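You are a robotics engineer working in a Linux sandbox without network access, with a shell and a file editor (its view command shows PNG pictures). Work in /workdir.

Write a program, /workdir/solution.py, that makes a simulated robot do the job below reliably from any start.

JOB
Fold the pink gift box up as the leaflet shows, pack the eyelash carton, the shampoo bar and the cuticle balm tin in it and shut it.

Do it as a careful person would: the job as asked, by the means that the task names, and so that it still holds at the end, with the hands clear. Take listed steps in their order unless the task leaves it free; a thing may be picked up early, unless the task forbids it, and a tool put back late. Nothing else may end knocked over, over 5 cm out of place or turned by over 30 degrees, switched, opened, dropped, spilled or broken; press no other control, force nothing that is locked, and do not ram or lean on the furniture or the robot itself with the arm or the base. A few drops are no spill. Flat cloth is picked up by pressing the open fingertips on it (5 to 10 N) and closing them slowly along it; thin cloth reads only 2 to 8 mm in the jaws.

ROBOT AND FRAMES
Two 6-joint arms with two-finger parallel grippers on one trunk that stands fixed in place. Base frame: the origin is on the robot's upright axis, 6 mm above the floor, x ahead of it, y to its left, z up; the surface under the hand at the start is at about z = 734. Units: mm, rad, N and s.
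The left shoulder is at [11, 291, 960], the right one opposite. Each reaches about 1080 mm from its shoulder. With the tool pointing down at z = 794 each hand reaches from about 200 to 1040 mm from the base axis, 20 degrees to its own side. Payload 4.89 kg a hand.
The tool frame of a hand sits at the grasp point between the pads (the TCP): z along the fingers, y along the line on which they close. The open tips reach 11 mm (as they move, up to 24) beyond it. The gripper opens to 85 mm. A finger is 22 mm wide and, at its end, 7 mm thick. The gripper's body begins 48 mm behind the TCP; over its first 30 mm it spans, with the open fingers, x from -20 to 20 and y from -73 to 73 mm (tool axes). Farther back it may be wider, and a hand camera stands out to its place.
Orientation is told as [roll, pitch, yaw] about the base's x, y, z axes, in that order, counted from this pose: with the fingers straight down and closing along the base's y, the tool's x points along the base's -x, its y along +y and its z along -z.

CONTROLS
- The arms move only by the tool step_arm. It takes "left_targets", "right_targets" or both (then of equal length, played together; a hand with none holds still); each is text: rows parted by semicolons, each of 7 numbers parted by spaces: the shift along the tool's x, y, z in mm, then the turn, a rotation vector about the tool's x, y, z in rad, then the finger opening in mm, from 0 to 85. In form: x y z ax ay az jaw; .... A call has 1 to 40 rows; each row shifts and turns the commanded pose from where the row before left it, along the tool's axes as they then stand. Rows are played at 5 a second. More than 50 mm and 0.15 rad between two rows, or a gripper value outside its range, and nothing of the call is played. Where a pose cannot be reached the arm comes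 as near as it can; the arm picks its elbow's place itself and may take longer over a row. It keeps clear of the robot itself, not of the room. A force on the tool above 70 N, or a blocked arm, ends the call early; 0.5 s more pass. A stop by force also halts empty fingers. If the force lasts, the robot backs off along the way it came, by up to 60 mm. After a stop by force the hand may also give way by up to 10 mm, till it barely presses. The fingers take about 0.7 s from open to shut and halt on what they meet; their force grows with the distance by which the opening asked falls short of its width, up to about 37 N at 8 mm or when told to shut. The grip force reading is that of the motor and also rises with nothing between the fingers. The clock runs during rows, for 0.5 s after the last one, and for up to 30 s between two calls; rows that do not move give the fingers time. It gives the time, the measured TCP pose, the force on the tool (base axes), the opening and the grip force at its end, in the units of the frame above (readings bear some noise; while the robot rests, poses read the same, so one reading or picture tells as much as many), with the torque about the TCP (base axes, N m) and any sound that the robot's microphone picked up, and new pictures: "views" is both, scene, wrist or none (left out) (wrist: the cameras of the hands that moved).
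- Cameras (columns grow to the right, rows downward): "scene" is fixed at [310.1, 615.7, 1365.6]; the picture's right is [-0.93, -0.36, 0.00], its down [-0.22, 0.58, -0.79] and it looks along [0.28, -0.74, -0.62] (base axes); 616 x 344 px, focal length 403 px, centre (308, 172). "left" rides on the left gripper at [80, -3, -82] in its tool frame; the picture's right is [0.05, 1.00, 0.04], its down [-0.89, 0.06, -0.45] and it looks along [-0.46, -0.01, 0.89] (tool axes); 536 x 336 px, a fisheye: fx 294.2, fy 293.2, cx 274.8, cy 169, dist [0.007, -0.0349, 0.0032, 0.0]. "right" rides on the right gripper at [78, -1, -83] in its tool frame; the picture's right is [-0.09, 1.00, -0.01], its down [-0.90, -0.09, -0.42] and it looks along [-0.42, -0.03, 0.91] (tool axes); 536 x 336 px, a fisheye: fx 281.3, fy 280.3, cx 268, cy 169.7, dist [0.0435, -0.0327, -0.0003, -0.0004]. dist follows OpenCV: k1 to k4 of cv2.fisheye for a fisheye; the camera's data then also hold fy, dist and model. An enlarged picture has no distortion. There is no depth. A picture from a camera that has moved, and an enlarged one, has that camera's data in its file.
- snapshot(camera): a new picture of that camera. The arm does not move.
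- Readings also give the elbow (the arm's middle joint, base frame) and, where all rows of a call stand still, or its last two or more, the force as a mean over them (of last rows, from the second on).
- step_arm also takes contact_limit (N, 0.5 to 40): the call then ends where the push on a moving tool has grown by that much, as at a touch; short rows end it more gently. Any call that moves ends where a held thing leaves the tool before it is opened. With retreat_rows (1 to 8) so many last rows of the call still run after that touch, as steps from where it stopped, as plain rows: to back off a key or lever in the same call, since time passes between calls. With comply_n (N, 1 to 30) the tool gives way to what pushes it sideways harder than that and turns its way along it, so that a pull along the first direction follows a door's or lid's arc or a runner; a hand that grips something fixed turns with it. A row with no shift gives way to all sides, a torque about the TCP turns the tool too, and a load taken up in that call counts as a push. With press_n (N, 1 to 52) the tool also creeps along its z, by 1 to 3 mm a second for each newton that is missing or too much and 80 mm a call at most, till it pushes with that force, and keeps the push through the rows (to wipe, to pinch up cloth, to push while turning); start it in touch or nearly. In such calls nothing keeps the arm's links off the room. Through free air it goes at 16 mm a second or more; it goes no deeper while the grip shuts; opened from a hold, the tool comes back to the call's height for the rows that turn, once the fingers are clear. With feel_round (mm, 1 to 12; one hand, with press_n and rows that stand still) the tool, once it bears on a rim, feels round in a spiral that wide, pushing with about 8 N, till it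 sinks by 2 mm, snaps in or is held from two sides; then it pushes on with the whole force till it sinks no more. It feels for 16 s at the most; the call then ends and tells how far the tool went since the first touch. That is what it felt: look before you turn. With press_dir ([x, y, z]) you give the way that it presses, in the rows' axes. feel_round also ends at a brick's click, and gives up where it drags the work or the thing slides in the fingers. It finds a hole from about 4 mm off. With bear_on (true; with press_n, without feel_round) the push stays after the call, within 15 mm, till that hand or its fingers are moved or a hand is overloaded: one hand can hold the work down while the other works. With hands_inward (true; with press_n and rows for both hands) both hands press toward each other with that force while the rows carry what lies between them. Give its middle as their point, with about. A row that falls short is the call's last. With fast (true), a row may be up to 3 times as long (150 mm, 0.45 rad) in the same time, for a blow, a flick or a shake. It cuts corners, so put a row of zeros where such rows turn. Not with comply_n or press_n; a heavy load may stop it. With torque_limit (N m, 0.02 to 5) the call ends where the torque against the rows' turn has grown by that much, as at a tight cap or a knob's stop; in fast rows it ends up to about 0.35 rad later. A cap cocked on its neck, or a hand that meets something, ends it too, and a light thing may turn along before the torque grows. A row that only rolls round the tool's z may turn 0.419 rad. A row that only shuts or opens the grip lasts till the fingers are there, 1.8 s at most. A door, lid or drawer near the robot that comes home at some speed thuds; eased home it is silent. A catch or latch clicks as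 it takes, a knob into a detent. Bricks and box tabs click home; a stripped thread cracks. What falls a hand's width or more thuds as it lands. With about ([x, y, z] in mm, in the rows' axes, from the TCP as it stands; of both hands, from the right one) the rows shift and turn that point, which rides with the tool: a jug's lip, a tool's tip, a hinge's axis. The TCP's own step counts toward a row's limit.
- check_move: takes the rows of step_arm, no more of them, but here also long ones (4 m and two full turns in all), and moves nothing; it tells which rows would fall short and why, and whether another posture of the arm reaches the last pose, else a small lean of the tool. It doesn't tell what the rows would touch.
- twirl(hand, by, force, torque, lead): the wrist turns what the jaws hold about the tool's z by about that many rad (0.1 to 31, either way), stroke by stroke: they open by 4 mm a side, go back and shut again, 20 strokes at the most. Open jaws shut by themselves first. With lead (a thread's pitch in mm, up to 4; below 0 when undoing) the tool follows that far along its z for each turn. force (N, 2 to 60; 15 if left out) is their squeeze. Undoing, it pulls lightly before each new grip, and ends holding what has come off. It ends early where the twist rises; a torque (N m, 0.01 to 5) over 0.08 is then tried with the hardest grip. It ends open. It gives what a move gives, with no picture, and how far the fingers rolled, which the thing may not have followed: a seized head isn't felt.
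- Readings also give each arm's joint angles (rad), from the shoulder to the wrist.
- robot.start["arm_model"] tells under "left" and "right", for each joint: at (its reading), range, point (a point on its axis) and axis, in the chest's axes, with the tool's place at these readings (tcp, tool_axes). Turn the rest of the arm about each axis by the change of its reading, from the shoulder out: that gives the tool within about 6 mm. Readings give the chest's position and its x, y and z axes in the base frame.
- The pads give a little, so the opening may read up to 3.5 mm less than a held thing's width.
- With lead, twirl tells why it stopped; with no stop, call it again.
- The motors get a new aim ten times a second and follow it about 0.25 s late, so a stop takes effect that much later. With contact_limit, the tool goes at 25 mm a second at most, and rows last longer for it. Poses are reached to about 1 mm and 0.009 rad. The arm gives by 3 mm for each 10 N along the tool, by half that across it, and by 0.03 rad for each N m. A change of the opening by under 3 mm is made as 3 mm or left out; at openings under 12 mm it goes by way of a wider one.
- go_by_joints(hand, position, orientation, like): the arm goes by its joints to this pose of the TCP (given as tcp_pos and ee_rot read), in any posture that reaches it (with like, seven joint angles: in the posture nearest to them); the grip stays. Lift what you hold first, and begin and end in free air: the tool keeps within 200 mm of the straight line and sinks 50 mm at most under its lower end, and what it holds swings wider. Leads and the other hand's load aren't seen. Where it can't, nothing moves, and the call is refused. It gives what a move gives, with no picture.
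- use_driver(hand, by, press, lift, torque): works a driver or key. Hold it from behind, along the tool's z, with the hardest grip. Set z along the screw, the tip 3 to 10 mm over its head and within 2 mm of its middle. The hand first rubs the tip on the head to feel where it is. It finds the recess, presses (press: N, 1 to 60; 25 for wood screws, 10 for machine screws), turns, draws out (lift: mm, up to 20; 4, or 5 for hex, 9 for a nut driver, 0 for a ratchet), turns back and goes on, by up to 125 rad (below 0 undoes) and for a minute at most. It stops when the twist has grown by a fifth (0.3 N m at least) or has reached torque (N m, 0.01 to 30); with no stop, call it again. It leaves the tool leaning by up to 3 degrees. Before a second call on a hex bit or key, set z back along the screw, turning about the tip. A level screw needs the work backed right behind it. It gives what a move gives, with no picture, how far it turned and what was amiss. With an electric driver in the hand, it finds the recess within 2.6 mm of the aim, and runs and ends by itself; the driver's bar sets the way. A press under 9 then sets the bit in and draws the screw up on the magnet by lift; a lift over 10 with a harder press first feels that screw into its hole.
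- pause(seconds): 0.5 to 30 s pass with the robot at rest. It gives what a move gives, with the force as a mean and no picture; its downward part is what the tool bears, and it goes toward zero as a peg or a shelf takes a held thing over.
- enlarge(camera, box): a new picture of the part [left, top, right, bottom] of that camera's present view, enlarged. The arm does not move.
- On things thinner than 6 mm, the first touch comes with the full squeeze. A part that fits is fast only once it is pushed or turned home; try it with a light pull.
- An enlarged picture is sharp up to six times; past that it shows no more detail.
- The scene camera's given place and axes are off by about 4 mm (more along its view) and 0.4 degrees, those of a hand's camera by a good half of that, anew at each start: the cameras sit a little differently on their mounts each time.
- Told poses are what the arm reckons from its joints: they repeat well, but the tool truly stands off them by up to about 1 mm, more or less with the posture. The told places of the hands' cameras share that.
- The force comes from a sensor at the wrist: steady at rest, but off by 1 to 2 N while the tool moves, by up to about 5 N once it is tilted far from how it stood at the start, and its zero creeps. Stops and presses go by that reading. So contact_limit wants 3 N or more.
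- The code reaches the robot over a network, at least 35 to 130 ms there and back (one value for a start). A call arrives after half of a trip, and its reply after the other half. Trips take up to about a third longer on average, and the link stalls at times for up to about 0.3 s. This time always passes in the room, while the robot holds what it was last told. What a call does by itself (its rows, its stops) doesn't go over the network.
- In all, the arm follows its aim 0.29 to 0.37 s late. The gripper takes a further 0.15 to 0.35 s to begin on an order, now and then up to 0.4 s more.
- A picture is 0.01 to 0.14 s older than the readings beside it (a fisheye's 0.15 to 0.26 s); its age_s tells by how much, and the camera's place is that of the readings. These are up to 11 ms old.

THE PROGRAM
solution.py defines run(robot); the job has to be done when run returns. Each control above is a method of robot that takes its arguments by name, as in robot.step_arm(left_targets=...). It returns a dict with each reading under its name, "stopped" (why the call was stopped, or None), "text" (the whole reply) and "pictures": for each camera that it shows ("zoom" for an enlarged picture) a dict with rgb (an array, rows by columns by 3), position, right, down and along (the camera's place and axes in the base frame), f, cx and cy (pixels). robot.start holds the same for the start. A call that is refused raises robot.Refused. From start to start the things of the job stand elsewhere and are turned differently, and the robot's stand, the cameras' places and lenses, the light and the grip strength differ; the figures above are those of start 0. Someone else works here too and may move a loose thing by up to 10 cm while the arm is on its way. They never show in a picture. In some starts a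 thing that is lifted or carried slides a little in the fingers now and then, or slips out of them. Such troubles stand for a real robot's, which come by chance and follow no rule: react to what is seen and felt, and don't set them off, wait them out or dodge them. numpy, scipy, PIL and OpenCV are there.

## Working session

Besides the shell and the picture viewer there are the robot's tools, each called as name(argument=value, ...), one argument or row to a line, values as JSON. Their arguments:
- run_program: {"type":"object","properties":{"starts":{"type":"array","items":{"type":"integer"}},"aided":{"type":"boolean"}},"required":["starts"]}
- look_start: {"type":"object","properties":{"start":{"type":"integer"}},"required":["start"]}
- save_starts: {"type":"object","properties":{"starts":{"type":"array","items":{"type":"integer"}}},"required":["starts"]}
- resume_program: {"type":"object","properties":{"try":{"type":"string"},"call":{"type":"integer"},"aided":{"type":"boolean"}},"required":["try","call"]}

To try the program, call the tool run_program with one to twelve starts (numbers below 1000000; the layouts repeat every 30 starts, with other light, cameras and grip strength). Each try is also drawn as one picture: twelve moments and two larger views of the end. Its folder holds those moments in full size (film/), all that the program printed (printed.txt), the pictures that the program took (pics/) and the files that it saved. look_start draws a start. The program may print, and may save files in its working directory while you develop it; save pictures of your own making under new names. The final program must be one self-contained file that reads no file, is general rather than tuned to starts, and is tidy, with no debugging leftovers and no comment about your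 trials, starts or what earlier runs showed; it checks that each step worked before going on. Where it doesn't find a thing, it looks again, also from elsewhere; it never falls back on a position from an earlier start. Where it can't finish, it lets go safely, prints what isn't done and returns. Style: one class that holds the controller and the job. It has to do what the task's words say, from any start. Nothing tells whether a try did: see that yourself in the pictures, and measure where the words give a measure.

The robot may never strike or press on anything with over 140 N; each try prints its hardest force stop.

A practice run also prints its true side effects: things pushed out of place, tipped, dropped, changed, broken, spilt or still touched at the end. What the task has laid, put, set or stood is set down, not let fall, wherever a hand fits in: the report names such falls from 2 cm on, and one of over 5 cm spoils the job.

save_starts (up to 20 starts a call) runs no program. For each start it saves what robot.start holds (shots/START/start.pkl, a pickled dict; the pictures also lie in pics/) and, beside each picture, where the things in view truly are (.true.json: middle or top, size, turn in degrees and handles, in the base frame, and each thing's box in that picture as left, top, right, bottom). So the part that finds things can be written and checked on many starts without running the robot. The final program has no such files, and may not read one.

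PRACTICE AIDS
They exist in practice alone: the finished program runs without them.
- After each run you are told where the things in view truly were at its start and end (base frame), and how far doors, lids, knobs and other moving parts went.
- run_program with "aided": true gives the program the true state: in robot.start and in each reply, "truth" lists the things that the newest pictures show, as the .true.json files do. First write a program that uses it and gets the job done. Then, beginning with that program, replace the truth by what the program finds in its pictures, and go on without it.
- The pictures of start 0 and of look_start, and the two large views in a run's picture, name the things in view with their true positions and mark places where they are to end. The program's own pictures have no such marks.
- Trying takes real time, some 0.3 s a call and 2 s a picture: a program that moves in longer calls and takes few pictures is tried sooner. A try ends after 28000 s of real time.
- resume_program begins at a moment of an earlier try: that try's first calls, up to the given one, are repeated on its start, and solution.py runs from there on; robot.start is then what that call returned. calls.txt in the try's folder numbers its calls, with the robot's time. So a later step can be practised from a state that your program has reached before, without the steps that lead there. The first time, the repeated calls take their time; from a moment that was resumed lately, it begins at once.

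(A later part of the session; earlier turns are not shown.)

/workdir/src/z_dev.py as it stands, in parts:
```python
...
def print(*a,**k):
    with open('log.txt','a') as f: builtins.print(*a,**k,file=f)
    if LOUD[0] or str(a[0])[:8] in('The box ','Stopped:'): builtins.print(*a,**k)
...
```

View /workdir/pics/m1.png

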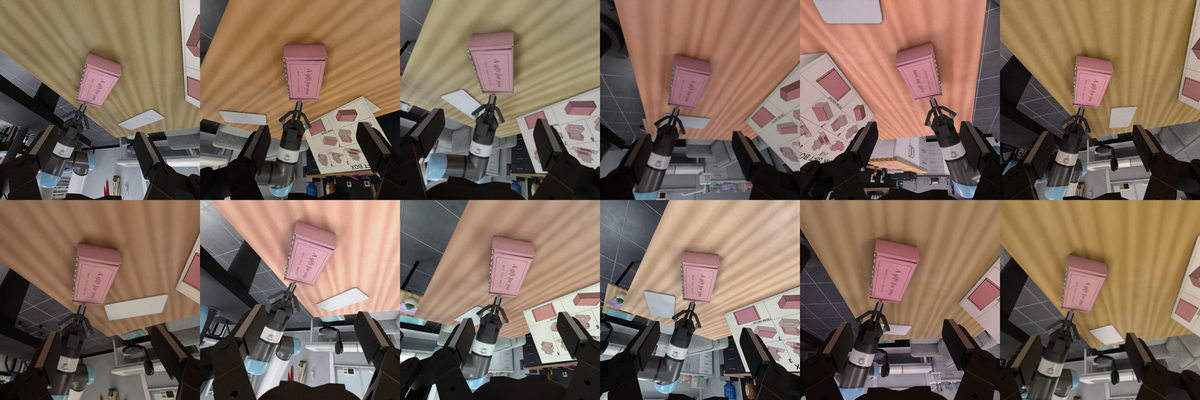

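View /workdir/pics/m2.png

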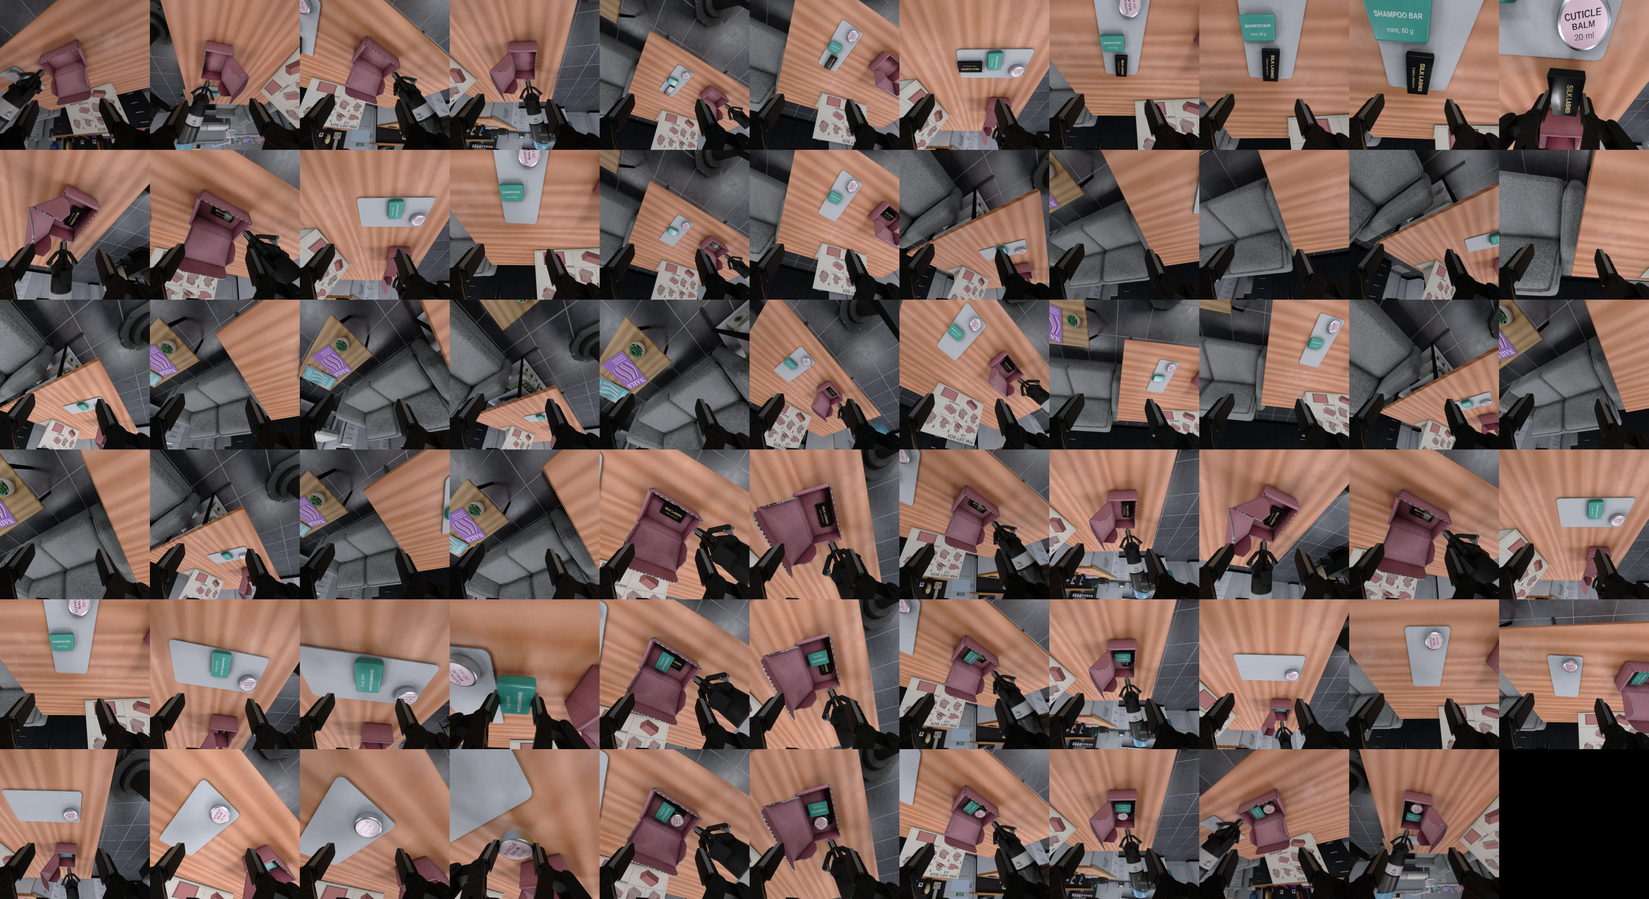

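View /workdir/pics/m3.png

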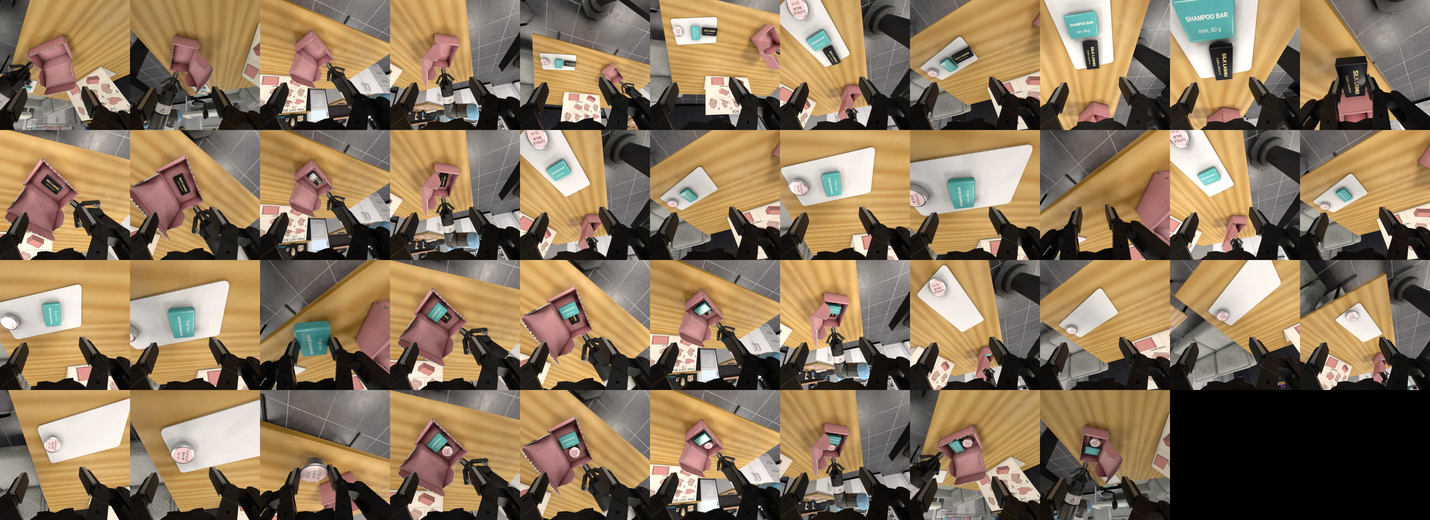

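```bash
cd /workdir; f(){ awk -v a=$2 -v b=$3 '{if($1>=a&&$1<=b)printf "%s:%.1f%s ",$1,$2-t,($4=="step_arm"?"":substr($4,1,1));t=$2}END{print ""}' runs/$1/calls.txt; }; f 069_start24006 378 404; f 069_start27008 346 370; f 069_start33002 196 318; cmp solution.py bak/final_069.py && echo same
```

```text
378:1.7 379:1.1p 380:0.2e 381:1.4 382:1.2p 383:0.1e 384:1.6 385:3.0 386:0.9 387:1.0 388:1.3 389:1.4 390:3.3 391:1.2p 392:0.1e 393:4.1 394:0.9 395:0.9 396:2.6 397:1.9 398:2.6 399:1.1p 400:0.2e 401:3.1 402:1.2p 403:0.1e 404:3.5 
346:0.1e 347:2.8 348:1.0p 349:0.1e 350:3.0 351:1.1p 352:0.1e 353:1.7 354:1.1p 355:0.1e 356:1.4 357:1.1p 358:0.1e 359:1.5 360:3.0 361:0.9 362:1.0 363:1.3 364:1.4 365:3.7 366:1.1p 367:0.1e 368:3.5 369:4.2 370:1.3 
196:0.1e 197:5.1 198:4.2 199:3.9 200:3.6p 201:3.4 202:1.3 203:2.6 204:1.1p 205:0.1e 206:2.1 207:1.1p 208:0.1e 209:4.9 210:4.8 211:3.4 212:1.0 213:0.9 214:1.7 215:1.3 216:1.7 217:0.9 218:1.9 219:1.1 220:2.0 221:1.9 222:1.8 223:1.6 224:1.8 225:1.1 226:2.6 227:1.1p 228:0.0e 229:2.2 230:1.1p 231:0.0e 232:4.4 233:2.7 234:1.7 235:1.9 236:2.8 237:3.7 238:1.5 239:1.2 240:0.9 241:2.9 242:1.1p 243:0.1e 244:3.0 245:1.1p 246:0.1e 247:3.6 248:5.1 249:4.0 250:3.5p 251:3.4 252:1.3 253:2.1 254:1.1p 255:0.1e 256:2.3 257:1.1p 258:0.0e 259:1.9 260:1.1p 261:0.0e 262:2.9 263:1.1p 264:0.0e 265:3.9 266:2.7 267:2.7 268:1.6 269:1.2 270:0.9 271:1.0 272:2.8 273:1.1p 274:0.1e 275:2.1 276:1.1p 277:0.1e 278:3.6 279:5.7 280:2.9 281:1.6 282:1.4 283:1.0 284:0.9 285:1.8 286:1.9 287:1.8 288:1.7 289:1.9 290:1.1 291:2.9 292:1.1p 293:0.0e 294:2.2 295:1.1p 296:0.0e 297:3.3 298:2.8 299:1.5 300:3.0 301:2.1 302:2.5 303:1.6 304:1.1 305:1.0 306:2.1 307:1.1p 308:0.0e 309:3.1 310:1.1p 311:0.1e 312:3.3 313:6.0 314:3.5p 315:3.8 316:2.9 317:2.0 318:4.0 
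same
```

```bash
cd /workdir; cat > solution.py <<'E'
def run(robot):
    for line in robot.start['text'].split('\n'):
        if not any(word in line for word in ('joint', 'elbow', 'chest', 'torque')):
            print(line[:230])
E
```

```text
(no output)
```

resume_program(
  try="069_start24006",
  call=393,
)

```text
start 24006: the program ran to its end; ended at 799 s after 0 calls; force stops 0; side effects: gift box left side is still touched; gift box left roll is still touched; picture: runs/070_start24006/film.png
truly, at the start (base frame, mm): pink gift box middle [668.0, 103.0, 743.0], turned -109.0 degrees; eyelash carton middle [748.0, -250.0, 755.0], turned -14.0 degrees; pink gift box inside top [672.0, 101.0, 745.0], turned -109.0 degrees; shampoo bar middle [656.0, -253.0, 757.0], turned 79.0 degrees; cuticle balm tin middle [578.0, -185.0, 756.0], turned 178.0 degrees; gift goods board middle [665.0, -228.0, 745.0], turned -104.0 degrees; pink gift box front wall middle [589.0, 130.0, 743.0], turned to 0.0 degrees (shut 90.0, open 0.0); pink gift box right front ear middle [554.0, 22.0, 743.0], turned to -0.0 degrees (shut 90.0, open 0.0); pink gift box left front ear middle [627.0, 237.0, 743.0], turned to -0.0 degrees (shut 90.0, open 0.0); pink gift box right outer wall middle [628.0, -14.0, 743.0], turned to -0.0 degrees (shut 90.0, open 0.0); pink gift box right inner wall middle [607.0, -75.0, 743.0], turned to 0.0 degrees (shut 90.0, open 0.0); pink gift box right wall top middle [618.0, -45.0, 743.0], turned to 0.0 degrees (shut 90.0, open 0.0); pink gift box left outer wall middle [708.0, 219.0, 743.0], turned to -0.0 degrees (shut 90.0, open 0.0); pink gift box back wall middle [747.0, 76.0, 743.0], turned to -0.0 degrees (shut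 90.0, open 0.0); pink gift box left wall top middle [719.0, 250.0, 743.0], turned to 0.0 degrees (shut 90.0, open 0.0); pink gift box right back ear middle [709.0, -32.0, 743.0], turned to 0.0 degrees (shut 90.0, open 0.0)
truly, at the end (base frame, mm): pink gift box middle [682.0, 97.0, 743.0], turned -106.0 degrees; eyelash carton middle [670.0, 104.0, 753.0], turned 74.0 degrees; pink gift box inside top [686.0, 96.0, 745.0], turned -106.0 degrees; shampoo bar middle [656.0, -253.0, 757.0], turned 79.0 degrees; cuticle balm tin middle [578.0, -185.0, 756.0], turned 178.0 degrees; pink gift box left wall top middle [707.0, 183.0, 802.0], turned to 94.0 degrees (shut 90.0, open 0.0); pink gift box left front ear middle [677.0, 192.0, 772.0], turned to 89.5 degrees (shut 90.0, open 0.0); pink gift box left outer wall middle [708.0, 187.0, 773.0], turned to 89.6 degrees (shut 90.0, open 0.0); pink gift box left inner wall middle [706.0, 180.0, 773.0], turned to 85.3 degrees (shut 90.0, open 0.0); pink gift box left back ear middle [736.0, 175.0, 772.0], turned to 89.5 degrees (shut 90.0, open 0.0); pink gift box lid middle [757.0, 76.0, 849.0], turned to -25.5 degrees (shut 90.0, open 0.0); pink gift box left lid wing middle [761.0, 159.0, 859.0], turned to 92.8 degrees (shut 90.0, open 0.0); pink gift box back wall middle [735.0, 82.0, 773.0], turned to 89.4 degrees (shut 90.0, open 0.0); pink gift box front wall middle [630.0, 111.0, 772.0], turned to 89.5 degrees (shut 90.0, open 0.0); pink gift box right lid wing middle [717.0, 2.0, 859.0], turned to 91.7 degrees (shut 90.0, open 0.0); pink gift box right wall top middle [658.0, 10.0, 802.0], turned to 94.1 degrees (shut 90.0, open 0.0)
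truly, parts that move: pink gift box front wall turns from 90 (shut) to 0 (open) degrees: 0 at the start, 0 to 148 on the way, 89.5 at the end; pink gift box right front ear turns from 90 (shut) to 0 (open) degrees: -0 at the start, -32.5 to 152.9 on the way, 89.5 at the end; pink gift box left front ear turns from 90 (shut) to 0 (open) degrees: -0 at the start, -32.5 to 154.2 on the way, 89.5 at the end; pink gift box right outer wall turns from 90 (shut) to 0 (open) degrees: -0 at the start, -0 to 90.4 on the way, 89.5 at the end; pink gift box right inner wall turns from 90 (shut) to 0 (open) degrees: 0 at the start, 0 to 108.4 on the way, 85.1 at the end; pink gift box right wall top turns from 90 (shut) to 0 (open) degrees: 0 at the start, -0.4 to 98.7 on the way, 94.1 at the end; pink gift box left outer wall turns from 90 (shut) to 0 (open) degrees: -0 at the start, -0 to 90.5 on the way, 89.6 at the end; pink gift box back wall turns from 90 (shut) to 0 (open) degrees: -0 at the start, -0 to 145.5 on the way, 89.4 at the end
clock: 798.9
left_tcp_pos: [692.6, 204.9, 823.1]
left_ee_rot: [0.222, -0.468, -1.843]
left_contact_force: [-0.5, 0.8, 4.2]
left_gripper_width: 0.0
left_finger_force: 23.6
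right_tcp_pos: [682.4, 96.9, 851.1]
right_ee_rot: [0.002, 0.002, 1.295]
right_contact_force: [-0.3, -0.2, -0.7]
right_gripper_width: 40.0
right_finger_force: 0.1
stopped in row 13 (right hand): the held thing left the tool; the commanded pose is now the measured one
```

```bash
cd /workdir && cp bak/final_069.py solution.py && echo restored
```

```text
restored
```

```bash
cd /workdir && cmp solution.py bak/final_069.py && echo "final in place"
```

```text
final in place
```

run_program(
  starts=[51000,54007,57009,60017,63019,66027,69001,72011,75016,78028],
  aided=false,
)

```text
start 51000: the program ran to its end; ended at 976 s after 499 calls; force stops 0; side effects: none; picture: runs/071_start51000/film.png
truly, at the start (base frame, mm): pink gift box middle [588.0, 2.0, 735.0], turned -68.0 degrees; eyelash carton middle [504.0, -409.0, 748.0], turned -2.0 degrees; pink gift box inside top [592.0, 4.0, 737.0], turned -68.0 degrees; shampoo bar middle [483.0, -339.0, 750.0], turned 172.0 degrees; cuticle balm tin middle [505.0, -268.0, 749.0], turned -82.0 degrees; gift goods board middle [506.0, -336.0, 737.0], turned 166.0 degrees; pink gift box left outer wall middle [542.0, 116.0, 735.0], turned to -0.0 degrees (shut 90.0, open 0.0); pink gift box left wall top middle [530.0, 147.0, 735.0], turned to 0.0 degrees (shut 90.0, open 0.0); pink gift box left front ear middle [469.0, 76.0, 735.0], turned to -0.0 degrees (shut 90.0, open 0.0); pink gift box left back ear middle [622.0, 138.0, 735.0], turned to 0.0 degrees (shut 90.0, open 0.0); pink gift box front wall middle [511.0, -29.0, 735.0], turned to 0.0 degrees (shut 90.0, open 0.0); pink gift box back wall middle [666.0, 34.0, 735.0], turned to -0.0 degrees (shut 90.0, open 0.0); pink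 gift box left inner wall middle [517.0, 176.0, 735.0], turned to 0.0 degrees (shut 90.0, open 0.0); pink gift box left lid wing middle [703.0, 161.0, 735.0], turned to 0.0 degrees (shut 90.0, open 0.0); pink gift box lid middle [742.0, 64.0, 735.0], turned to -0.0 degrees (shut 90.0, open 0.0); pink gift box right outer wall middle [635.0, -112.0, 735.0], turned to -0.0 degrees (shut 90.0, open 0.0)
truly, at the end (base frame, mm): pink gift box middle [603.0, 7.0, 735.0], turned -69.0 degrees; eyelash carton middle [603.0, 6.0, 745.0], turned 111.0 degrees; pink gift box inside top [607.0, 8.0, 737.0], turned -69.0 degrees; shampoo bar middle [612.0, -16.0, 763.0], turned -159.0 degrees; cuticle balm tin middle [597.0, 37.0, 762.0], turned -25.0 degrees; pink gift box left wall top middle [571.0, 91.0, 794.0], turned to 93.4 degrees (shut 90.0, open 0.0); pink gift box right wall top middle [636.0, -77.0, 794.0], turned to 92.4 degrees (shut 90.0, open 0.0); pink gift box left front ear middle [542.0, 80.0, 764.0], turned to 89.5 degrees (shut 90.0, open 0.0); pink gift box right front ear middle [607.0, -88.0, 764.0], turned to 89.5 degrees (shut 90.0, open 0.0); pink gift box left outer wall middle [570.0, 94.0, 765.0], turned to 89.5 degrees (shut 90.0, open 0.0); pink gift box right outer wall middle [637.0, -80.0, 765.0], turned to 89.5 degrees (shut 90.0, open 0.0); pink gift box left inner wall middle [572.0, 87.0, 765.0], turned to 85.9 degrees (shut 90.0, open 0.0); pink gift box left lid wing middle [575.0, 83.0, 771.0], turned to 92.2 degrees (shut 90.0, open 0.0); pink gift box right inner wall middle [634.0, -74.0, 765.0], turned to 86.9 degrees (shut 90.0, open 0.0); pink gift box right lid wing middle [633.0, -69.0, 771.0], turned to 92.3 degrees (shut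 90.0, open 0.0); pink gift box left back ear middle [599.0, 102.0, 763.0], turned to 89.5 degrees (shut 90.0, open 0.0)
truly, parts that move: pink gift box left outer wall turns from 90 (shut) to 0 (open) degrees: -0 at the start, -0 to 90.5 on the way, 89.5 at the end; pink gift box left wall top turns from 90 (shut) to 0 (open) degrees: 0 at the start, -0.2 to 98.5 on the way, 93.4 at the end; pink gift box left front ear turns from 90 (shut) to 0 (open) degrees: -0 at the start, -33.5 to 152.1 on the way, 89.5 at the end; pink gift box left back ear turns from 90 (shut) to 0 (open) degrees: 0 at the start, -25.5 to 149.6 on the way, 89.5 at the end; pink gift box front wall turns from 90 (shut) to 0 (open) degrees: 0 at the start, 0 to 148.3 on the way, 89.3 at the end; pink gift box back wall turns from 90 (shut) to 0 (open) degrees: -0 at the start, -0 to 145.6 on the way, 91.1 at the end; pink gift box left inner wall turns from 90 (shut) to 0 (open) degrees: 0 at the start, 0 to 110.8 on the way, 85.9 at the end; pink gift box left lid wing turns from 90 (shut) to 0 (open) degrees: 0 at the start, -1.2 to 156.2 on the way, 92.2 at the end
The box is folded, packed and shut.

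start 54007: the program ran to its end; ended at 1001 s after 520 calls; force stops 0; side effects: none; picture: runs/071_start54007/film.png
truly, at the start (base frame, mm): pink gift box middle [696.0, -41.0, 745.0], turned -68.0 degrees; eyelash carton middle [650.0, -319.0, 757.0], turned 119.0 degrees; pink gift box inside top [700.0, -40.0, 746.0], turned -68.0 degrees; shampoo bar middle [625.0, -402.0, 759.0], turned 121.0 degrees; cuticle balm tin middle [592.0, -471.0, 757.0], turned 121.0 degrees; pink gift box left outer wall middle [650.0, 73.0, 745.0], turned to -0.0 degrees (shut 90.0, open 0.0); pink gift box left front ear middle [577.0, 34.0, 745.0], turned to -0.0 degrees (shut 90.0, open 0.0); pink gift box left wall top middle [637.0, 103.0, 745.0], turned to 0.0 degrees (shut 90.0, open 0.0); pink gift box left inner wall middle [625.0, 133.0, 745.0], turned to 0.0 degrees (shut 90.0, open 0.0); pink gift box front wall middle [619.0, -72.0, 745.0], turned to 0.0 degrees (shut 90.0, open 0.0); pink gift box left back ear middle [729.0, 95.0, 745.0], turned to 0.0 degrees (shut 90.0, open 0.0); pink gift box back wall middle [773.0, -10.0, 745.0], turned to -0.0 degrees (shut 90.0, open 0.0); gift goods board middle [633.0, -403.0, 746.0], turned -18.0 degrees; pink gift box left lid wing middle [811.0, 117.0, 745.0], turned to 0.0 degrees (shut 90.0, open 0.0); pink gift box right front ear middle [662.0, -177.0, 745.0], turned to -0.0 degrees (shut 90.0, open 0.0); pink gift box lid middle [849.0, 21.0, 745.0], turned to -0.0 degrees (shut 90.0, open 0.0)
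truly, at the end (base frame, mm): pink gift box middle [710.0, -37.0, 745.0], turned -70.0 degrees; eyelash carton middle [709.0, -36.0, 754.0], turned -71.0 degrees; pink gift box inside top [713.0, -36.0, 746.0], turned -70.0 degrees; shampoo bar middle [719.0, -60.0, 772.0], turned -160.0 degrees; cuticle balm tin middle [704.0, -5.0, 770.0], turned -159.0 degrees; pink gift box left wall top middle [679.0, 47.0, 804.0], turned to 92.8 degrees (shut 90.0, open 0.0); pink gift box right wall top middle [741.0, -122.0, 804.0], turned to 91.6 degrees (shut 90.0, open 0.0); pink gift box left front ear middle [650.0, 37.0, 773.0], turned to 89.5 degrees (shut 90.0, open 0.0); pink gift box right front ear middle [712.0, -132.0, 773.0], turned to 89.5 degrees (shut 90.0, open 0.0); pink gift box left outer wall middle [677.0, 50.0, 775.0], turned to 89.5 degrees (shut 90.0, open 0.0); pink gift box right outer wall middle [742.0, -125.0, 775.0], turned to 89.5 degrees (shut 90.0, open 0.0); pink gift box left inner wall middle [680.0, 44.0, 775.0], turned to 86.5 degrees (shut 90.0, open 0.0); pink gift box left lid wing middle [683.0, 39.0, 780.0], turned to 91.9 degrees (shut 90.0, open 0.0); pink gift box right inner wall middle [740.0, -118.0, 775.0], turned to 87.7 degrees (shut 90.0, open 0.0); pink gift box right lid wing middle [739.0, -113.0, 780.0], turned to 92.6 degrees (shut 90.0, open 0.0); pink gift box left back ear middle [707.0, 58.0, 773.0], turned to 89.5 degrees (shut 90.0, open 0.0)
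truly, parts that move: pink gift box left outer wall turns from 90 (shut) to 0 (open) degrees: -0 at the start, -0 to 90.5 on the way, 89.5 at the end; pink gift box left front ear turns from 90 (shut) to 0 (open) degrees: -0 at the start, -39 to 153.5 on the way, 89.5 at the end; pink gift box left wall top turns from 90 (shut) to 0 (open) degrees: 0 at the start, -0.5 to 98.8 on the way, 92.8 at the end; pink gift box left inner wall turns from 90 (shut) to 0 (open) degrees: 0 at the start, 0 to 108.5 on the way, 86.5 at the end; pink gift box front wall turns from 90 (shut) to 0 (open) degrees: 0 at the start, 0 to 149.6 on the way, 89.3 at the end; pink gift box left back ear turns from 90 (shut) to 0 (open) degrees: 0 at the start, -25.9 to 149.5 on the way, 89.5 at the end; pink gift box back wall turns from 90 (shut) to 0 (open) degrees: -0 at the start, -0 to 145.7 on the way, 91.1 at the end; pink gift box left lid wing turns from 90 (shut) to 0 (open) degrees: 0 at the start, -1 to 156.1 on the way, 91.9 at the end
The box is folded, packed and shut.

start 57009: the program ran to its end; ended at 949 s after 507 calls; force stops 0; side effects: none; picture: runs/071_start57009/film.png
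truly, at the start (base frame, mm): pink gift box middle [566.0, -2.0, 751.0], turned -72.0 degrees; eyelash carton middle [479.0, -273.0, 764.0], turned -138.0 degrees; pink gift box inside top [569.0, -1.0, 753.0], turned -72.0 degrees; shampoo bar middle [544.0, -312.0, 765.0], turned 135.0 degrees; cuticle balm tin middle [618.0, -364.0, 765.0], turned 21.0 degrees; gift goods board middle [542.0, -316.0, 753.0], turned 66.0 degrees; pink gift box left outer wall middle [527.0, 115.0, 751.0], turned to -0.0 degrees (shut 90.0, open 0.0); pink gift box back wall middle [645.0, 24.0, 751.0], turned to -0.0 degrees (shut 90.0, open 0.0); pink gift box front wall middle [487.0, -28.0, 751.0], turned to 0.0 degrees (shut 90.0, open 0.0); pink gift box left back ear middle [608.0, 131.0, 751.0], turned to 0.0 degrees (shut 90.0, open 0.0); pink gift box left front ear middle [452.0, 80.0, 751.0], turned to -0.0 degrees (shut 90.0, open 0.0); pink gift box left wall top middle [517.0, 146.0, 751.0], turned to 0.0 degrees (shut 90.0, open 0.0); pink gift box left inner wall middle [507.0, 176.0, 751.0], turned to 0.0 degrees (shut 90.0, open 0.0); pink gift box right outer wall middle [604.0, -119.0, 751.0], turned to -0.0 degrees (shut 90.0, open 0.0); pink gift box lid middle [723.0, 50.0, 751.0], turned to -0.0 degrees (shut 90.0, open 0.0); pink gift box right back ear middle [679.0, -84.0, 751.0], turned to 0.0 degrees (shut 90.0, open 0.0)
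truly, at the end (base frame, mm): pink gift box middle [579.0, 1.0, 751.0], turned -73.0 degrees; eyelash carton middle [579.0, 0.0, 761.0], turned -74.0 degrees; pink gift box inside top [583.0, 3.0, 753.0], turned -73.0 degrees; shampoo bar middle [585.0, -22.0, 779.0], turned -163.0 degrees; cuticle balm tin middle [573.0, 32.0, 778.0], turned 86.0 degrees; pink gift box left wall top middle [553.0, 88.0, 810.0], turned to 94.0 degrees (shut 90.0, open 0.0); pink gift box right wall top middle [605.0, -85.0, 810.0], turned to 94.2 degrees (shut 90.0, open 0.0); pink gift box left front ear middle [523.0, 79.0, 780.0], turned to 89.5 degrees (shut 90.0, open 0.0); pink gift box left outer wall middle [552.0, 91.0, 781.0], turned to 89.6 degrees (shut 90.0, open 0.0); pink gift box right front ear middle [575.0, -94.0, 780.0], turned to 89.5 degrees (shut 90.0, open 0.0); pink gift box right outer wall middle [606.0, -88.0, 781.0], turned to 89.6 degrees (shut 90.0, open 0.0); pink gift box left inner wall middle [554.0, 84.0, 781.0], turned to 85.3 degrees (shut 90.0, open 0.0); pink gift box left lid wing middle [556.0, 79.0, 787.0], turned to 93.5 degrees (shut 90.0, open 0.0); pink gift box right inner wall middle [604.0, -81.0, 781.0], turned to 85.1 degrees (shut 90.0, open 0.0); pink gift box right lid wing middle [603.0, -75.0, 787.0], turned to 94.7 degrees (shut 90.0, open 0.0); pink gift box left back ear middle [581.0, 96.0, 779.0], turned to 89.5 degrees (shut 90.0, open 0.0)
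truly, parts that move: pink gift box left outer wall turns from 90 (shut) to 0 (open) degrees: -0 at the start, -0 to 90.5 on the way, 89.6 at the end; pink gift box back wall turns from 90 (shut) to 0 (open) degrees: -0 at the start, -0 to 146.6 on the way, 91 at the end; pink gift box front wall turns from 90 (shut) to 0 (open) degrees: 0 at the start, 0 to 147.5 on the way, 89.3 at the end; pink gift box left back ear turns from 90 (shut) to 0 (open) degrees: 0 at the start, -27.9 to 149.4 on the way, 89.5 at the end; pink gift box left front ear turns from 90 (shut) to 0 (open) degrees: -0 at the start, -30.2 to 152.1 on the way, 89.5 at the end; pink gift box left wall top turns from 90 (shut) to 0 (open) degrees: 0 at the start, -0.1 to 98.5 on the way, 94 at the end; pink gift box left inner wall turns from 90 (shut) to 0 (open) degrees: 0 at the start, 0 to 109 on the way, 85.3 at the end; pink gift box right outer wall turns from 90 (shut) to 0 (open) degrees: -0 at the start, -0 to 90.5 on the way, 89.6 at the end
The box is folded, packed and shut.

start 60017: the program ran to its end; ended at 962 s after 506 calls; force stops 0; side effects: none; picture: runs/071_start60017/film.png
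truly, at the start (base frame, mm): pink gift box middle [568.0, -23.0, 750.0], turned -66.0 degrees; eyelash carton middle [436.0, -352.0, 763.0], turned 92.0 degrees; pink gift box inside top [572.0, -21.0, 751.0], turned -66.0 degrees; shampoo bar middle [534.0, -346.0, 764.0], turned -124.0 degrees; cuticle balm tin middle [615.0, -328.0, 763.0], turned 25.0 degrees; pink gift box left outer wall middle [517.0, 89.0, 750.0], turned to -0.0 degrees (shut 90.0, open 0.0); pink gift box left back ear middle [596.0, 115.0, 750.0], turned to 0.0 degrees (shut 90.0, open 0.0); pink gift box left wall top middle [504.0, 119.0, 750.0], turned to 0.0 degrees (shut 90.0, open 0.0); gift goods board middle [526.0, -338.0, 751.0], turned 87.0 degrees; pink gift box left inner wall middle [490.0, 148.0, 750.0], turned to 0.0 degrees (shut 90.0, open 0.0); pink gift box back wall middle [645.0, 12.0, 750.0], turned to -0.0 degrees (shut 90.0, open 0.0); pink gift box left front ear middle [447.0, 47.0, 750.0], turned to -0.0 degrees (shut 90.0, open 0.0); pink gift box left lid wing middle [676.0, 140.0, 750.0], turned to 0.0 degrees (shut 90.0, open 0.0); pink gift box front wall middle [493.0, -57.0, 750.0], turned to 0.0 degrees (shut 90.0, open 0.0); pink gift box lid middle [719.0, 46.0, 750.0], turned to -0.0 degrees (shut 90.0, open 0.0); pink gift box right back ear middle [690.0, -92.0, 750.0], turned to 0.0 degrees (shut 90.0, open 0.0)
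truly, at the end (base frame, mm): pink gift box middle [582.0, -18.0, 750.0], turned -68.0 degrees; eyelash carton middle [582.0, -18.0, 760.0], turned 111.0 degrees; pink gift box inside top [585.0, -17.0, 751.0], turned -68.0 degrees; shampoo bar middle [590.0, -44.0, 779.0], turned -162.0 degrees; cuticle balm tin middle [574.0, 11.0, 777.0], turned 92.0 degrees; pink gift box left wall top middle [548.0, 65.0, 809.0], turned to 94.2 degrees (shut 90.0, open 0.0); pink gift box right wall top middle [616.0, -102.0, 809.0], turned to 93.8 degrees (shut 90.0, open 0.0); pink gift box left front ear middle [520.0, 54.0, 778.0], turned to 89.5 degrees (shut 90.0, open 0.0); pink gift box left outer wall middle [547.0, 68.0, 780.0], turned to 89.6 degrees (shut 90.0, open 0.0); pink gift box right front ear middle [587.0, -113.0, 778.0], turned to 89.5 degrees (shut 90.0, open 0.0); pink gift box right outer wall middle [617.0, -105.0, 780.0], turned to 89.6 degrees (shut 90.0, open 0.0); pink gift box left lid wing middle [552.0, 58.0, 785.0], turned to 90.3 degrees (shut 90.0, open 0.0); pink gift box left inner wall middle [549.0, 62.0, 780.0], turned to 85.1 degrees (shut 90.0, open 0.0); pink gift box right inner wall middle [614.0, -98.0, 780.0], turned to 85.5 degrees (shut 90.0, open 0.0); pink gift box right lid wing middle [613.0, -93.0, 785.0], turned to 91.9 degrees (shut 90.0, open 0.0); pink gift box left back ear middle [575.0, 76.0, 778.0], turned to 89.5 degrees (shut 90.0, open 0.0)
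truly, parts that move: pink gift box left outer wall turns from 90 (shut) to 0 (open) degrees: -0 at the start, -0 to 90.4 on the way, 89.6 at the end; pink gift box left back ear turns from 90 (shut) to 0 (open) degrees: 0 at the start, -27.9 to 150.1 on the way, 89.5 at the end; pink gift box left wall top turns from 90 (shut) to 0 (open) degrees: 0 at the start, -0.3 to 99 on the way, 94.2 at the end; pink gift box left inner wall turns from 90 (shut) to 0 (open) degrees: 0 at the start, 0 to 110.1 on the way, 85.1 at the end; pink gift box back wall turns from 90 (shut) to 0 (open) degrees: -0 at the start, -0 to 146.7 on the way, 91.1 at the end; pink gift box left front ear turns from 90 (shut) to 0 (open) degrees: -0 at the start, -34.9 to 152.1 on the way, 89.5 at the end; pink gift box left lid wing turns from 90 (shut) to 0 (open) degrees: 0 at the start, -0.7 to 159.3 on the way, 90.3 at the end; pink gift box front wall turns from 90 (shut) to 0 (open) degrees: 0 at the start, 0 to 148.6 on the way, 89.3 at the end
The box is folded, packed and shut.

start 63019: the program ran to its end; ended at 966 s after 526 calls; force stops 0; side effects: none; picture: runs/071_start63019/film.png
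truly, at the start (base frame, mm): pink gift box middle [706.0, 294.0, 732.0], turned -106.0 degrees; eyelash carton middle [634.0, -67.0, 746.0], turned 162.0 degrees; pink gift box inside top [709.0, 293.0, 734.0], turned -106.0 degrees; shampoo bar middle [709.0, -106.0, 747.0], turned -118.0 degrees; cuticle balm tin middle [789.0, -108.0, 746.0], turned -172.0 degrees; pink gift box front wall middle [625.0, 317.0, 732.0], turned to 0.0 degrees (shut 90.0, open 0.0); pink gift box left front ear middle [658.0, 426.0, 732.0], turned to -0.0 degrees (shut 90.0, open 0.0); pink gift box left outer wall middle [739.0, 412.0, 732.0], turned to -0.0 degrees (shut 90.0, open 0.0); pink gift box left wall top middle [748.0, 444.0, 732.0], turned to 0.0 degrees (shut 90.0, open 0.0); pink gift box right front ear middle [595.0, 207.0, 732.0], turned to -0.0 degrees (shut 90.0, open 0.0); pink gift box left inner wall middle [757.0, 475.0, 732.0], turned to 0.0 degrees (shut 90.0, open 0.0); pink gift box back wall middle [786.0, 271.0, 732.0], turned to -0.0 degrees (shut 90.0, open 0.0); pink gift box left back ear middle [816.0, 381.0, 732.0], turned to 0.0 degrees (shut 90.0, open 0.0); pink gift box right outer wall middle [672.0, 176.0, 732.0], turned to -0.0 degrees (shut 90.0, open 0.0); pink gift box right wall top middle [663.0, 144.0, 732.0], turned to 0.0 degrees (shut 90.0, open 0.0); pink gift box right back ear middle [753.0, 162.0, 732.0], turned to 0.0 degrees (shut 90.0, open 0.0)
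truly, at the end (base frame, mm): pink gift box middle [719.0, 295.0, 732.0], turned -110.0 degrees; eyelash carton middle [725.0, 302.0, 742.0], turned -110.0 degrees; pink gift box inside top [723.0, 293.0, 734.0], turned -110.0 degrees; shampoo bar middle [712.0, 271.0, 761.0], turned 161.0 degrees; cuticle balm tin middle [733.0, 324.0, 760.0], turned -165.0 degrees; pink gift box left wall top middle [749.0, 379.0, 791.0], turned to 93.5 degrees (shut 90.0, open 0.0); pink gift box right wall top middle [688.0, 210.0, 791.0], turned to 91.8 degrees (shut 90.0, open 0.0); pink gift box left front ear middle [720.0, 390.0, 761.0], turned to 89.5 degrees (shut 90.0, open 0.0); pink gift box right front ear middle [660.0, 220.0, 761.0], turned to 89.5 degrees (shut 90.0, open 0.0); pink gift box left outer wall middle [750.0, 383.0, 762.0], turned to 89.5 degrees (shut 90.0, open 0.0); pink gift box right outer wall middle [687.0, 206.0, 762.0], turned to 89.5 degrees (shut 90.0, open 0.0); pink gift box left inner wall middle [748.0, 376.0, 762.0], turned to 85.8 degrees (shut 90.0, open 0.0); pink gift box left lid wing middle [747.0, 370.0, 767.0], turned to 93.2 degrees (shut 90.0, open 0.0); pink gift box right inner wall middle [690.0, 213.0, 762.0], turned to 87.5 degrees (shut 90.0, open 0.0); pink gift box right lid wing middle [692.0, 217.0, 767.0], turned to 91.0 degrees (shut 90.0, open 0.0); pink gift box left back ear middle [777.0, 369.0, 760.0], turned to 89.5 degrees (shut 90.0, open 0.0)
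truly, parts that move: pink gift box front wall turns from 90 (shut) to 0 (open) degrees: 0 at the start, 0 to 150.2 on the way, 89.2 at the end; pink gift box left front ear turns from 90 (shut) to 0 (open) degrees: -0 at the start, -41.5 to 153.7 on the way, 89.5 at the end; pink gift box left outer wall turns from 90 (shut) to 0 (open) degrees: -0 at the start, -0 to 90.5 on the way, 89.5 at the end; pink gift box left wall top turns from 90 (shut) to 0 (open) degrees: 0 at the start, -0.2 to 98.9 on the way, 93.5 at the end; pink gift box right front ear turns from 90 (shut) to 0 (open) degrees: -0 at the start, -41.5 to 151 on the way, 89.5 at the end; pink gift box left inner wall turns from 90 (shut) to 0 (open) degrees: 0 at the start, 0 to 110.4 on the way, 85.8 at the end; pink gift box back wall turns from 90 (shut) to 0 (open) degrees: -0 at the start, -0 to 146.5 on the way, 91.1 at the end; pink gift box left back ear turns from 90 (shut) to 0 (open) degrees: 0 at the start, -27.9 to 150.7 on the way, 89.5 at the end
The box is folded, packed and shut.

start 66027: the program ran to its end; ended at 966 s after 506 calls; force stops 0; side effects: none; picture: runs/071_start66027/film.png
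truly, at the start (base frame, mm): pink gift box middle [588.0, 345.0, 738.0], turned -107.0 degrees; eyelash carton middle [721.0, -67.0, 751.0], turned 90.0 degrees; pink gift box inside top [592.0, 343.0, 739.0], turned -107.0 degrees; shampoo bar middle [636.0, -59.0, 752.0], turned 80.0 degrees; cuticle balm tin middle [543.0, -3.0, 751.0], turned 58.0 degrees; pink gift box left front ear middle [543.0, 478.0, 738.0], turned to -0.0 degrees (shut 90.0, open 0.0); pink gift box front wall middle [508.0, 369.0, 738.0], turned to 0.0 degrees (shut 90.0, open 0.0); pink gift box left outer wall middle [625.0, 462.0, 738.0], turned to -0.0 degrees (shut 90.0, open 0.0); gift goods board middle [637.0, -37.0, 740.0], turned -105.0 degrees; pink gift box left wall top middle [634.0, 493.0, 738.0], turned to 0.0 degrees (shut 90.0, open 0.0); pink gift box left inner wall middle [644.0, 524.0, 738.0], turned to 0.0 degrees (shut 90.0, open 0.0); pink gift box left back ear middle [700.0, 429.0, 738.0], turned to 0.0 degrees (shut 90.0, open 0.0); pink gift box back wall middle [668.0, 320.0, 738.0], turned to -0.0 degrees (shut 90.0, open 0.0); pink gift box right front ear middle [476.0, 261.0, 738.0], turned to -0.0 degrees (shut 90.0, open 0.0); pink gift box right outer wall middle [551.0, 227.0, 738.0], turned to -0.0 degrees (shut 90.0, open 0.0); pink gift box left lid wing middle [777.0, 394.0, 738.0], turned to 0.0 degrees (shut 90.0, open 0.0)
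truly, at the end (base frame, mm): pink gift box middle [601.0, 345.0, 738.0], turned -111.0 degrees; eyelash carton middle [605.0, 348.0, 747.0], turned 68.0 degrees; pink gift box inside top [605.0, 344.0, 739.0], turned -111.0 degrees; shampoo bar middle [592.0, 322.0, 765.0], turned -21.0 degrees; cuticle balm tin middle [619.0, 374.0, 763.0], turned 51.0 degrees; pink gift box right wall top middle [568.0, 261.0, 797.0], turned to 93.7 degrees (shut 90.0, open 0.0); pink gift box left wall top middle [634.0, 429.0, 797.0], turned to 94.0 degrees (shut 90.0, open 0.0); pink gift box right front ear middle [540.0, 273.0, 766.0], turned to 89.5 degrees (shut 90.0, open 0.0); pink gift box left front ear middle [606.0, 440.0, 766.0], turned to 89.5 degrees (shut 90.0, open 0.0); pink gift box right outer wall middle [567.0, 258.0, 768.0], turned to 89.6 degrees (shut 90.0, open 0.0); pink gift box left outer wall middle [635.0, 432.0, 768.0], turned to 89.6 degrees (shut 90.0, open 0.0); pink gift box right inner wall middle [570.0, 265.0, 768.0], turned to 85.6 degrees (shut 90.0, open 0.0); pink gift box right lid wing middle [573.0, 269.0, 773.0], turned to 92.3 degrees (shut 90.0, open 0.0); pink gift box left inner wall middle [633.0, 426.0, 768.0], turned to 85.3 degrees (shut 90.0, open 0.0); pink gift box left lid wing middle [632.0, 421.0, 773.0], turned to 92.4 degrees (shut 90.0, open 0.0); pink gift box right back ear middle [596.0, 251.0, 766.0], turned to 89.5 degrees (shut 90.0, open 0.0)
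truly, parts that move: pink gift box left front ear turns from 90 (shut) to 0 (open) degrees: -0 at the start, -38 to 152.4 on the way, 89.5 at the end; pink gift box front wall turns from 90 (shut) to 0 (open) degrees: 0 at the start, 0 to 149.3 on the way, 89.3 at the end; pink gift box left outer wall turns from 90 (shut) to 0 (open) degrees: -0 at the start, -0 to 90.4 on the way, 89.6 at the end; pink gift box left wall top turns from 90 (shut) to 0 (open) degrees: 0 at the start, -0.2 to 98.9 on the way, 94 at the end; pink gift box left inner wall turns from 90 (shut) to 0 (open) degrees: 0 at the start, 0 to 107.8 on the way, 85.3 at the end; pink gift box left back ear turns from 90 (shut) to 0 (open) degrees: 0 at the start, -29.4 to 149.9 on the way, 89.5 at the end; pink gift box back wall turns from 90 (shut) to 0 (open) degrees: -0 at the start, -0 to 147.4 on the way, 91.1 at the end; pink gift box right front ear turns from 90 (shut) to 0 (open) degrees: -0 at the start, -38 to 151.8 on the way, 89.5 at the end
The box is folded, packed and shut.

start 69001: the program ran to its end; ended at 389 s after 187 calls; force stops 0; side effects: none; picture: runs/071_start69001/film.png
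truly, at the start (base frame, mm): pink gift box middle [703.0, 63.0, 734.0], turned -84.0 degrees; eyelash carton middle [660.0, -215.0, 746.0], turned 178.0 degrees; pink gift box inside top [707.0, 64.0, 735.0], turned -84.0 degrees; shampoo bar middle [635.0, -294.0, 748.0], turned -49.0 degrees; cuticle balm tin middle [638.0, -400.0, 747.0], turned 166.0 degrees; gift goods board middle [650.0, -296.0, 735.0], turned 0.0 degrees; pink gift box front wall middle [620.0, 55.0, 734.0], turned to 0.0 degrees (shut 90.0, open 0.0); pink gift box left front ear middle [610.0, 168.0, 734.0], turned to -0.0 degrees (shut 90.0, open 0.0); pink gift box right front ear middle [632.0, -58.0, 734.0], turned to -0.0 degrees (shut 90.0, open 0.0); pink gift box left outer wall middle [691.0, 186.0, 734.0], turned to -0.0 degrees (shut 90.0, open 0.0); pink gift box left wall top middle [688.0, 218.0, 734.0], turned to 0.0 degrees (shut 90.0, open 0.0); pink gift box left inner wall middle [685.0, 250.0, 734.0], turned to 0.0 degrees (shut 90.0, open 0.0); pink gift box right outer wall middle [715.0, -59.0, 734.0], turned to -0.0 degrees (shut 90.0, open 0.0); pink gift box back wall middle [786.0, 71.0, 734.0], turned to -0.0 degrees (shut 90.0, open 0.0); pink gift box left back ear middle [774.0, 184.0, 734.0], turned to 0.0 degrees (shut 90.0, open 0.0); pink gift box right wall top middle [718.0, -92.0, 734.0], turned to 0.0 degrees (shut 90.0, open 0.0)
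truly, at the end (base frame, mm): pink gift box middle [708.0, 63.0, 734.0], turned -86.0 degrees; eyelash carton middle [660.0, -203.0, 746.0], turned 179.0 degrees; pink gift box inside top [712.0, 64.0, 735.0], turned -86.0 degrees; shampoo bar middle [636.0, -281.0, 748.0], turned -48.0 degrees; cuticle balm tin middle [640.0, -388.0, 747.0], turned 166.0 degrees; pink gift box left lid wing middle [762.0, 171.0, 845.0], turned to 1.3 degrees (shut 90.0, open 0.0); pink gift box right lid wing middle [776.0, -36.0, 845.0], turned to 0.0 degrees (shut 90.0, open 0.0); pink gift box left inner wall middle [695.0, 251.0, 734.0], turned to -0.0 degrees (shut 90.0, open 0.0); pink gift box right inner wall middle [720.0, -124.0, 734.0], turned to -0.0 degrees (shut 90.0, open 0.0); pink gift box left wall top middle [697.0, 219.0, 734.0], turned to -0.0 degrees (shut 90.0, open 0.0); pink gift box right wall top middle [718.0, -92.0, 734.0], turned to 0.0 degrees (shut 90.0, open 0.0); pink gift box right front ear middle [680.0, -28.0, 765.0], turned to 90.1 degrees (shut 90.0, open 0.0); pink gift box left front ear middle [668.0, 151.0, 765.0], turned to 89.3 degrees (shut 90.0, open 0.0); pink gift box right outer wall middle [716.0, -59.0, 734.0], turned to 0.0 degrees (shut 90.0, open 0.0); pink gift box left outer wall middle [700.0, 186.0, 734.0], turned to 0.0 degrees (shut 90.0, open 0.0); pink gift box left back ear middle [737.0, 157.0, 766.0], turned to 87.3 degrees (shut 90.0, open 0.0)
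truly, parts that move: pink gift box front wall turns from 90 (shut) to 0 (open) degrees: 0 at the start, 0 to 150.6 on the way, 83.4 at the end; pink gift box left front ear turns from 90 (shut) to 0 (open) degrees: -0 at the start, -43.3 to 152.1 on the way, 89.3 at the end; pink gift box right front ear turns from 90 (shut) to 0 (open) degrees: -0 at the start, -43.3 to 153.8 on the way, 90.1 at the end; pink gift box left outer wall turns from 90 (shut) to 0 (open) degrees: -0 at the start, -0 to 0.1 on the way, 0 at the end; pink gift box left wall top turns from 90 (shut) to 0 (open) degrees: 0 at the start, 0 to 0 on the way, -0 at the end; pink gift box left inner wall turns from 90 (shut) to 0 (open) degrees: 0 at the start, 0 to 0 on the way, -0 at the end; pink gift box right outer wall turns from 90 (shut) to 0 (open) degrees: -0 at the start, -0 to 0.1 on the way, 0 at the end; pink gift box back wall turns from 90 (shut) to 0 (open) degrees: -0 at the start, -0 to 145.7 on the way, 80.8 at the end
Stopped: the card did not stay folded. Not done: locking the side walls; folding the lid's wings and tuck flap; packing the goods; shutting the box.

start 72011: the program ran to its end; ended at 936 s after 490 calls; force stops 0; side effects: none; picture: runs/071_start72011/film.png
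truly, at the start (base frame, mm): pink gift box middle [550.0, 345.0, 750.0], turned -96.0 degrees; eyelash carton middle [667.0, -172.0, 762.0], turned 57.0 degrees; pink gift box inside top [554.0, 344.0, 751.0], turned -96.0 degrees; shampoo bar middle [602.0, -151.0, 763.0], turned 52.0 degrees; cuticle balm tin middle [566.0, -84.0, 763.0], turned -72.0 degrees; gift goods board middle [611.0, -133.0, 751.0], turned -132.0 degrees; pink gift box back wall middle [633.0, 335.0, 750.0], turned to -0.0 degrees (shut 90.0, open 0.0); pink gift box left back ear middle [644.0, 449.0, 750.0], turned to 0.0 degrees (shut 90.0, open 0.0); pink gift box left lid wing middle [726.0, 429.0, 750.0], turned to 0.0 degrees (shut 90.0, open 0.0); pink gift box lid middle [714.0, 326.0, 750.0], turned to -0.0 degrees (shut 90.0, open 0.0); pink gift box left outer wall middle [563.0, 467.0, 750.0], turned to -0.0 degrees (shut 90.0, open 0.0); pink gift box tuck flap middle [792.0, 318.0, 750.0], turned to -0.0 degrees (shut 90.0, open 0.0); pink gift box left wall top middle [567.0, 499.0, 750.0], turned to 0.0 degrees (shut 90.0, open 0.0); pink gift box right lid wing middle [703.0, 223.0, 750.0], turned to 0.0 degrees (shut 90.0, open 0.0); pink gift box right back ear middle [619.0, 223.0, 750.0], turned to 0.0 degrees (shut 90.0, open 0.0); pink gift box left inner wall middle [570.0, 532.0, 750.0], turned to 0.0 degrees (shut 90.0, open 0.0)
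truly, at the end (base frame, mm): pink gift box middle [568.0, 343.0, 750.0], turned -95.0 degrees; eyelash carton middle [568.0, 343.0, 759.0], turned 86.0 degrees; pink gift box inside top [572.0, 342.0, 751.0], turned -95.0 degrees; shampoo bar middle [568.0, 316.0, 775.0], turned -6.0 degrees; cuticle balm tin middle [574.0, 374.0, 775.0], turned -55.0 degrees; pink gift box left wall top middle [575.0, 432.0, 808.0], turned to 93.5 degrees (shut 90.0, open 0.0); pink gift box right wall top middle [561.0, 253.0, 808.0], turned to 94.0 degrees (shut 90.0, open 0.0); pink gift box left front ear middle [544.0, 435.0, 778.0], turned to 89.5 degrees (shut 90.0, open 0.0); pink gift box left outer wall middle [575.0, 436.0, 779.0], turned to 89.5 degrees (shut 90.0, open 0.0); pink gift box right front ear middle [530.0, 255.0, 778.0], turned to 89.5 degrees (shut 90.0, open 0.0); pink gift box right outer wall middle [560.0, 249.0, 779.0], turned to 89.6 degrees (shut 90.0, open 0.0); pink gift box left inner wall middle [574.0, 429.0, 779.0], turned to 85.7 degrees (shut 90.0, open 0.0); pink gift box left lid wing middle [575.0, 423.0, 785.0], turned to 92.9 degrees (shut 90.0, open 0.0); pink gift box right inner wall middle [561.0, 256.0, 779.0], turned to 85.3 degrees (shut 90.0, open 0.0); pink gift box right lid wing middle [562.0, 262.0, 785.0], turned to 93.7 degrees (shut 90.0, open 0.0); pink gift box left back ear middle [604.0, 430.0, 777.0], turned to 89.5 degrees (shut 90.0, open 0.0)
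truly, parts that move: pink gift box back wall turns from 90 (shut) to 0 (open) degrees: -0 at the start, -0 to 146.8 on the way, 91.1 at the end; pink gift box left back ear turns from 90 (shut) to 0 (open) degrees: 0 at the start, -27.9 to 147.9 on the way, 89.5 at the end; pink gift box left lid wing turns from 90 (shut) to 0 (open) degrees: 0 at the start, -0.4 to 158 on the way, 92.9 at the end; pink gift box lid turns from 90 (shut) to 0 (open) degrees: -0 at the start, -47.3 to 91.4 on the way, 91.3 at the end; pink gift box left outer wall turns from 90 (shut) to 0 (open) degrees: -0 at the start, -0 to 90.4 on the way, 89.5 at the end; pink gift box tuck flap turns from 90 (shut) to 0 (open) degrees: -0 at the start, -0 to 108.4 on the way, 88.2 at the end; pink gift box left wall top turns from 90 (shut) to 0 (open) degrees: 0 at the start, -0.2 to 98.5 on the way, 93.5 at the end; pink gift box right lid wing turns from 90 (shut) to 0 (open) degrees: 0 at the start, 0 to 159.1 on the way, 93.7 at the end
The box is folded, packed and shut.

start 75016: the program ran to its end; ended at 917 s after 490 calls; force stops 0; side effects: none; picture: runs/071_start75016/film.png
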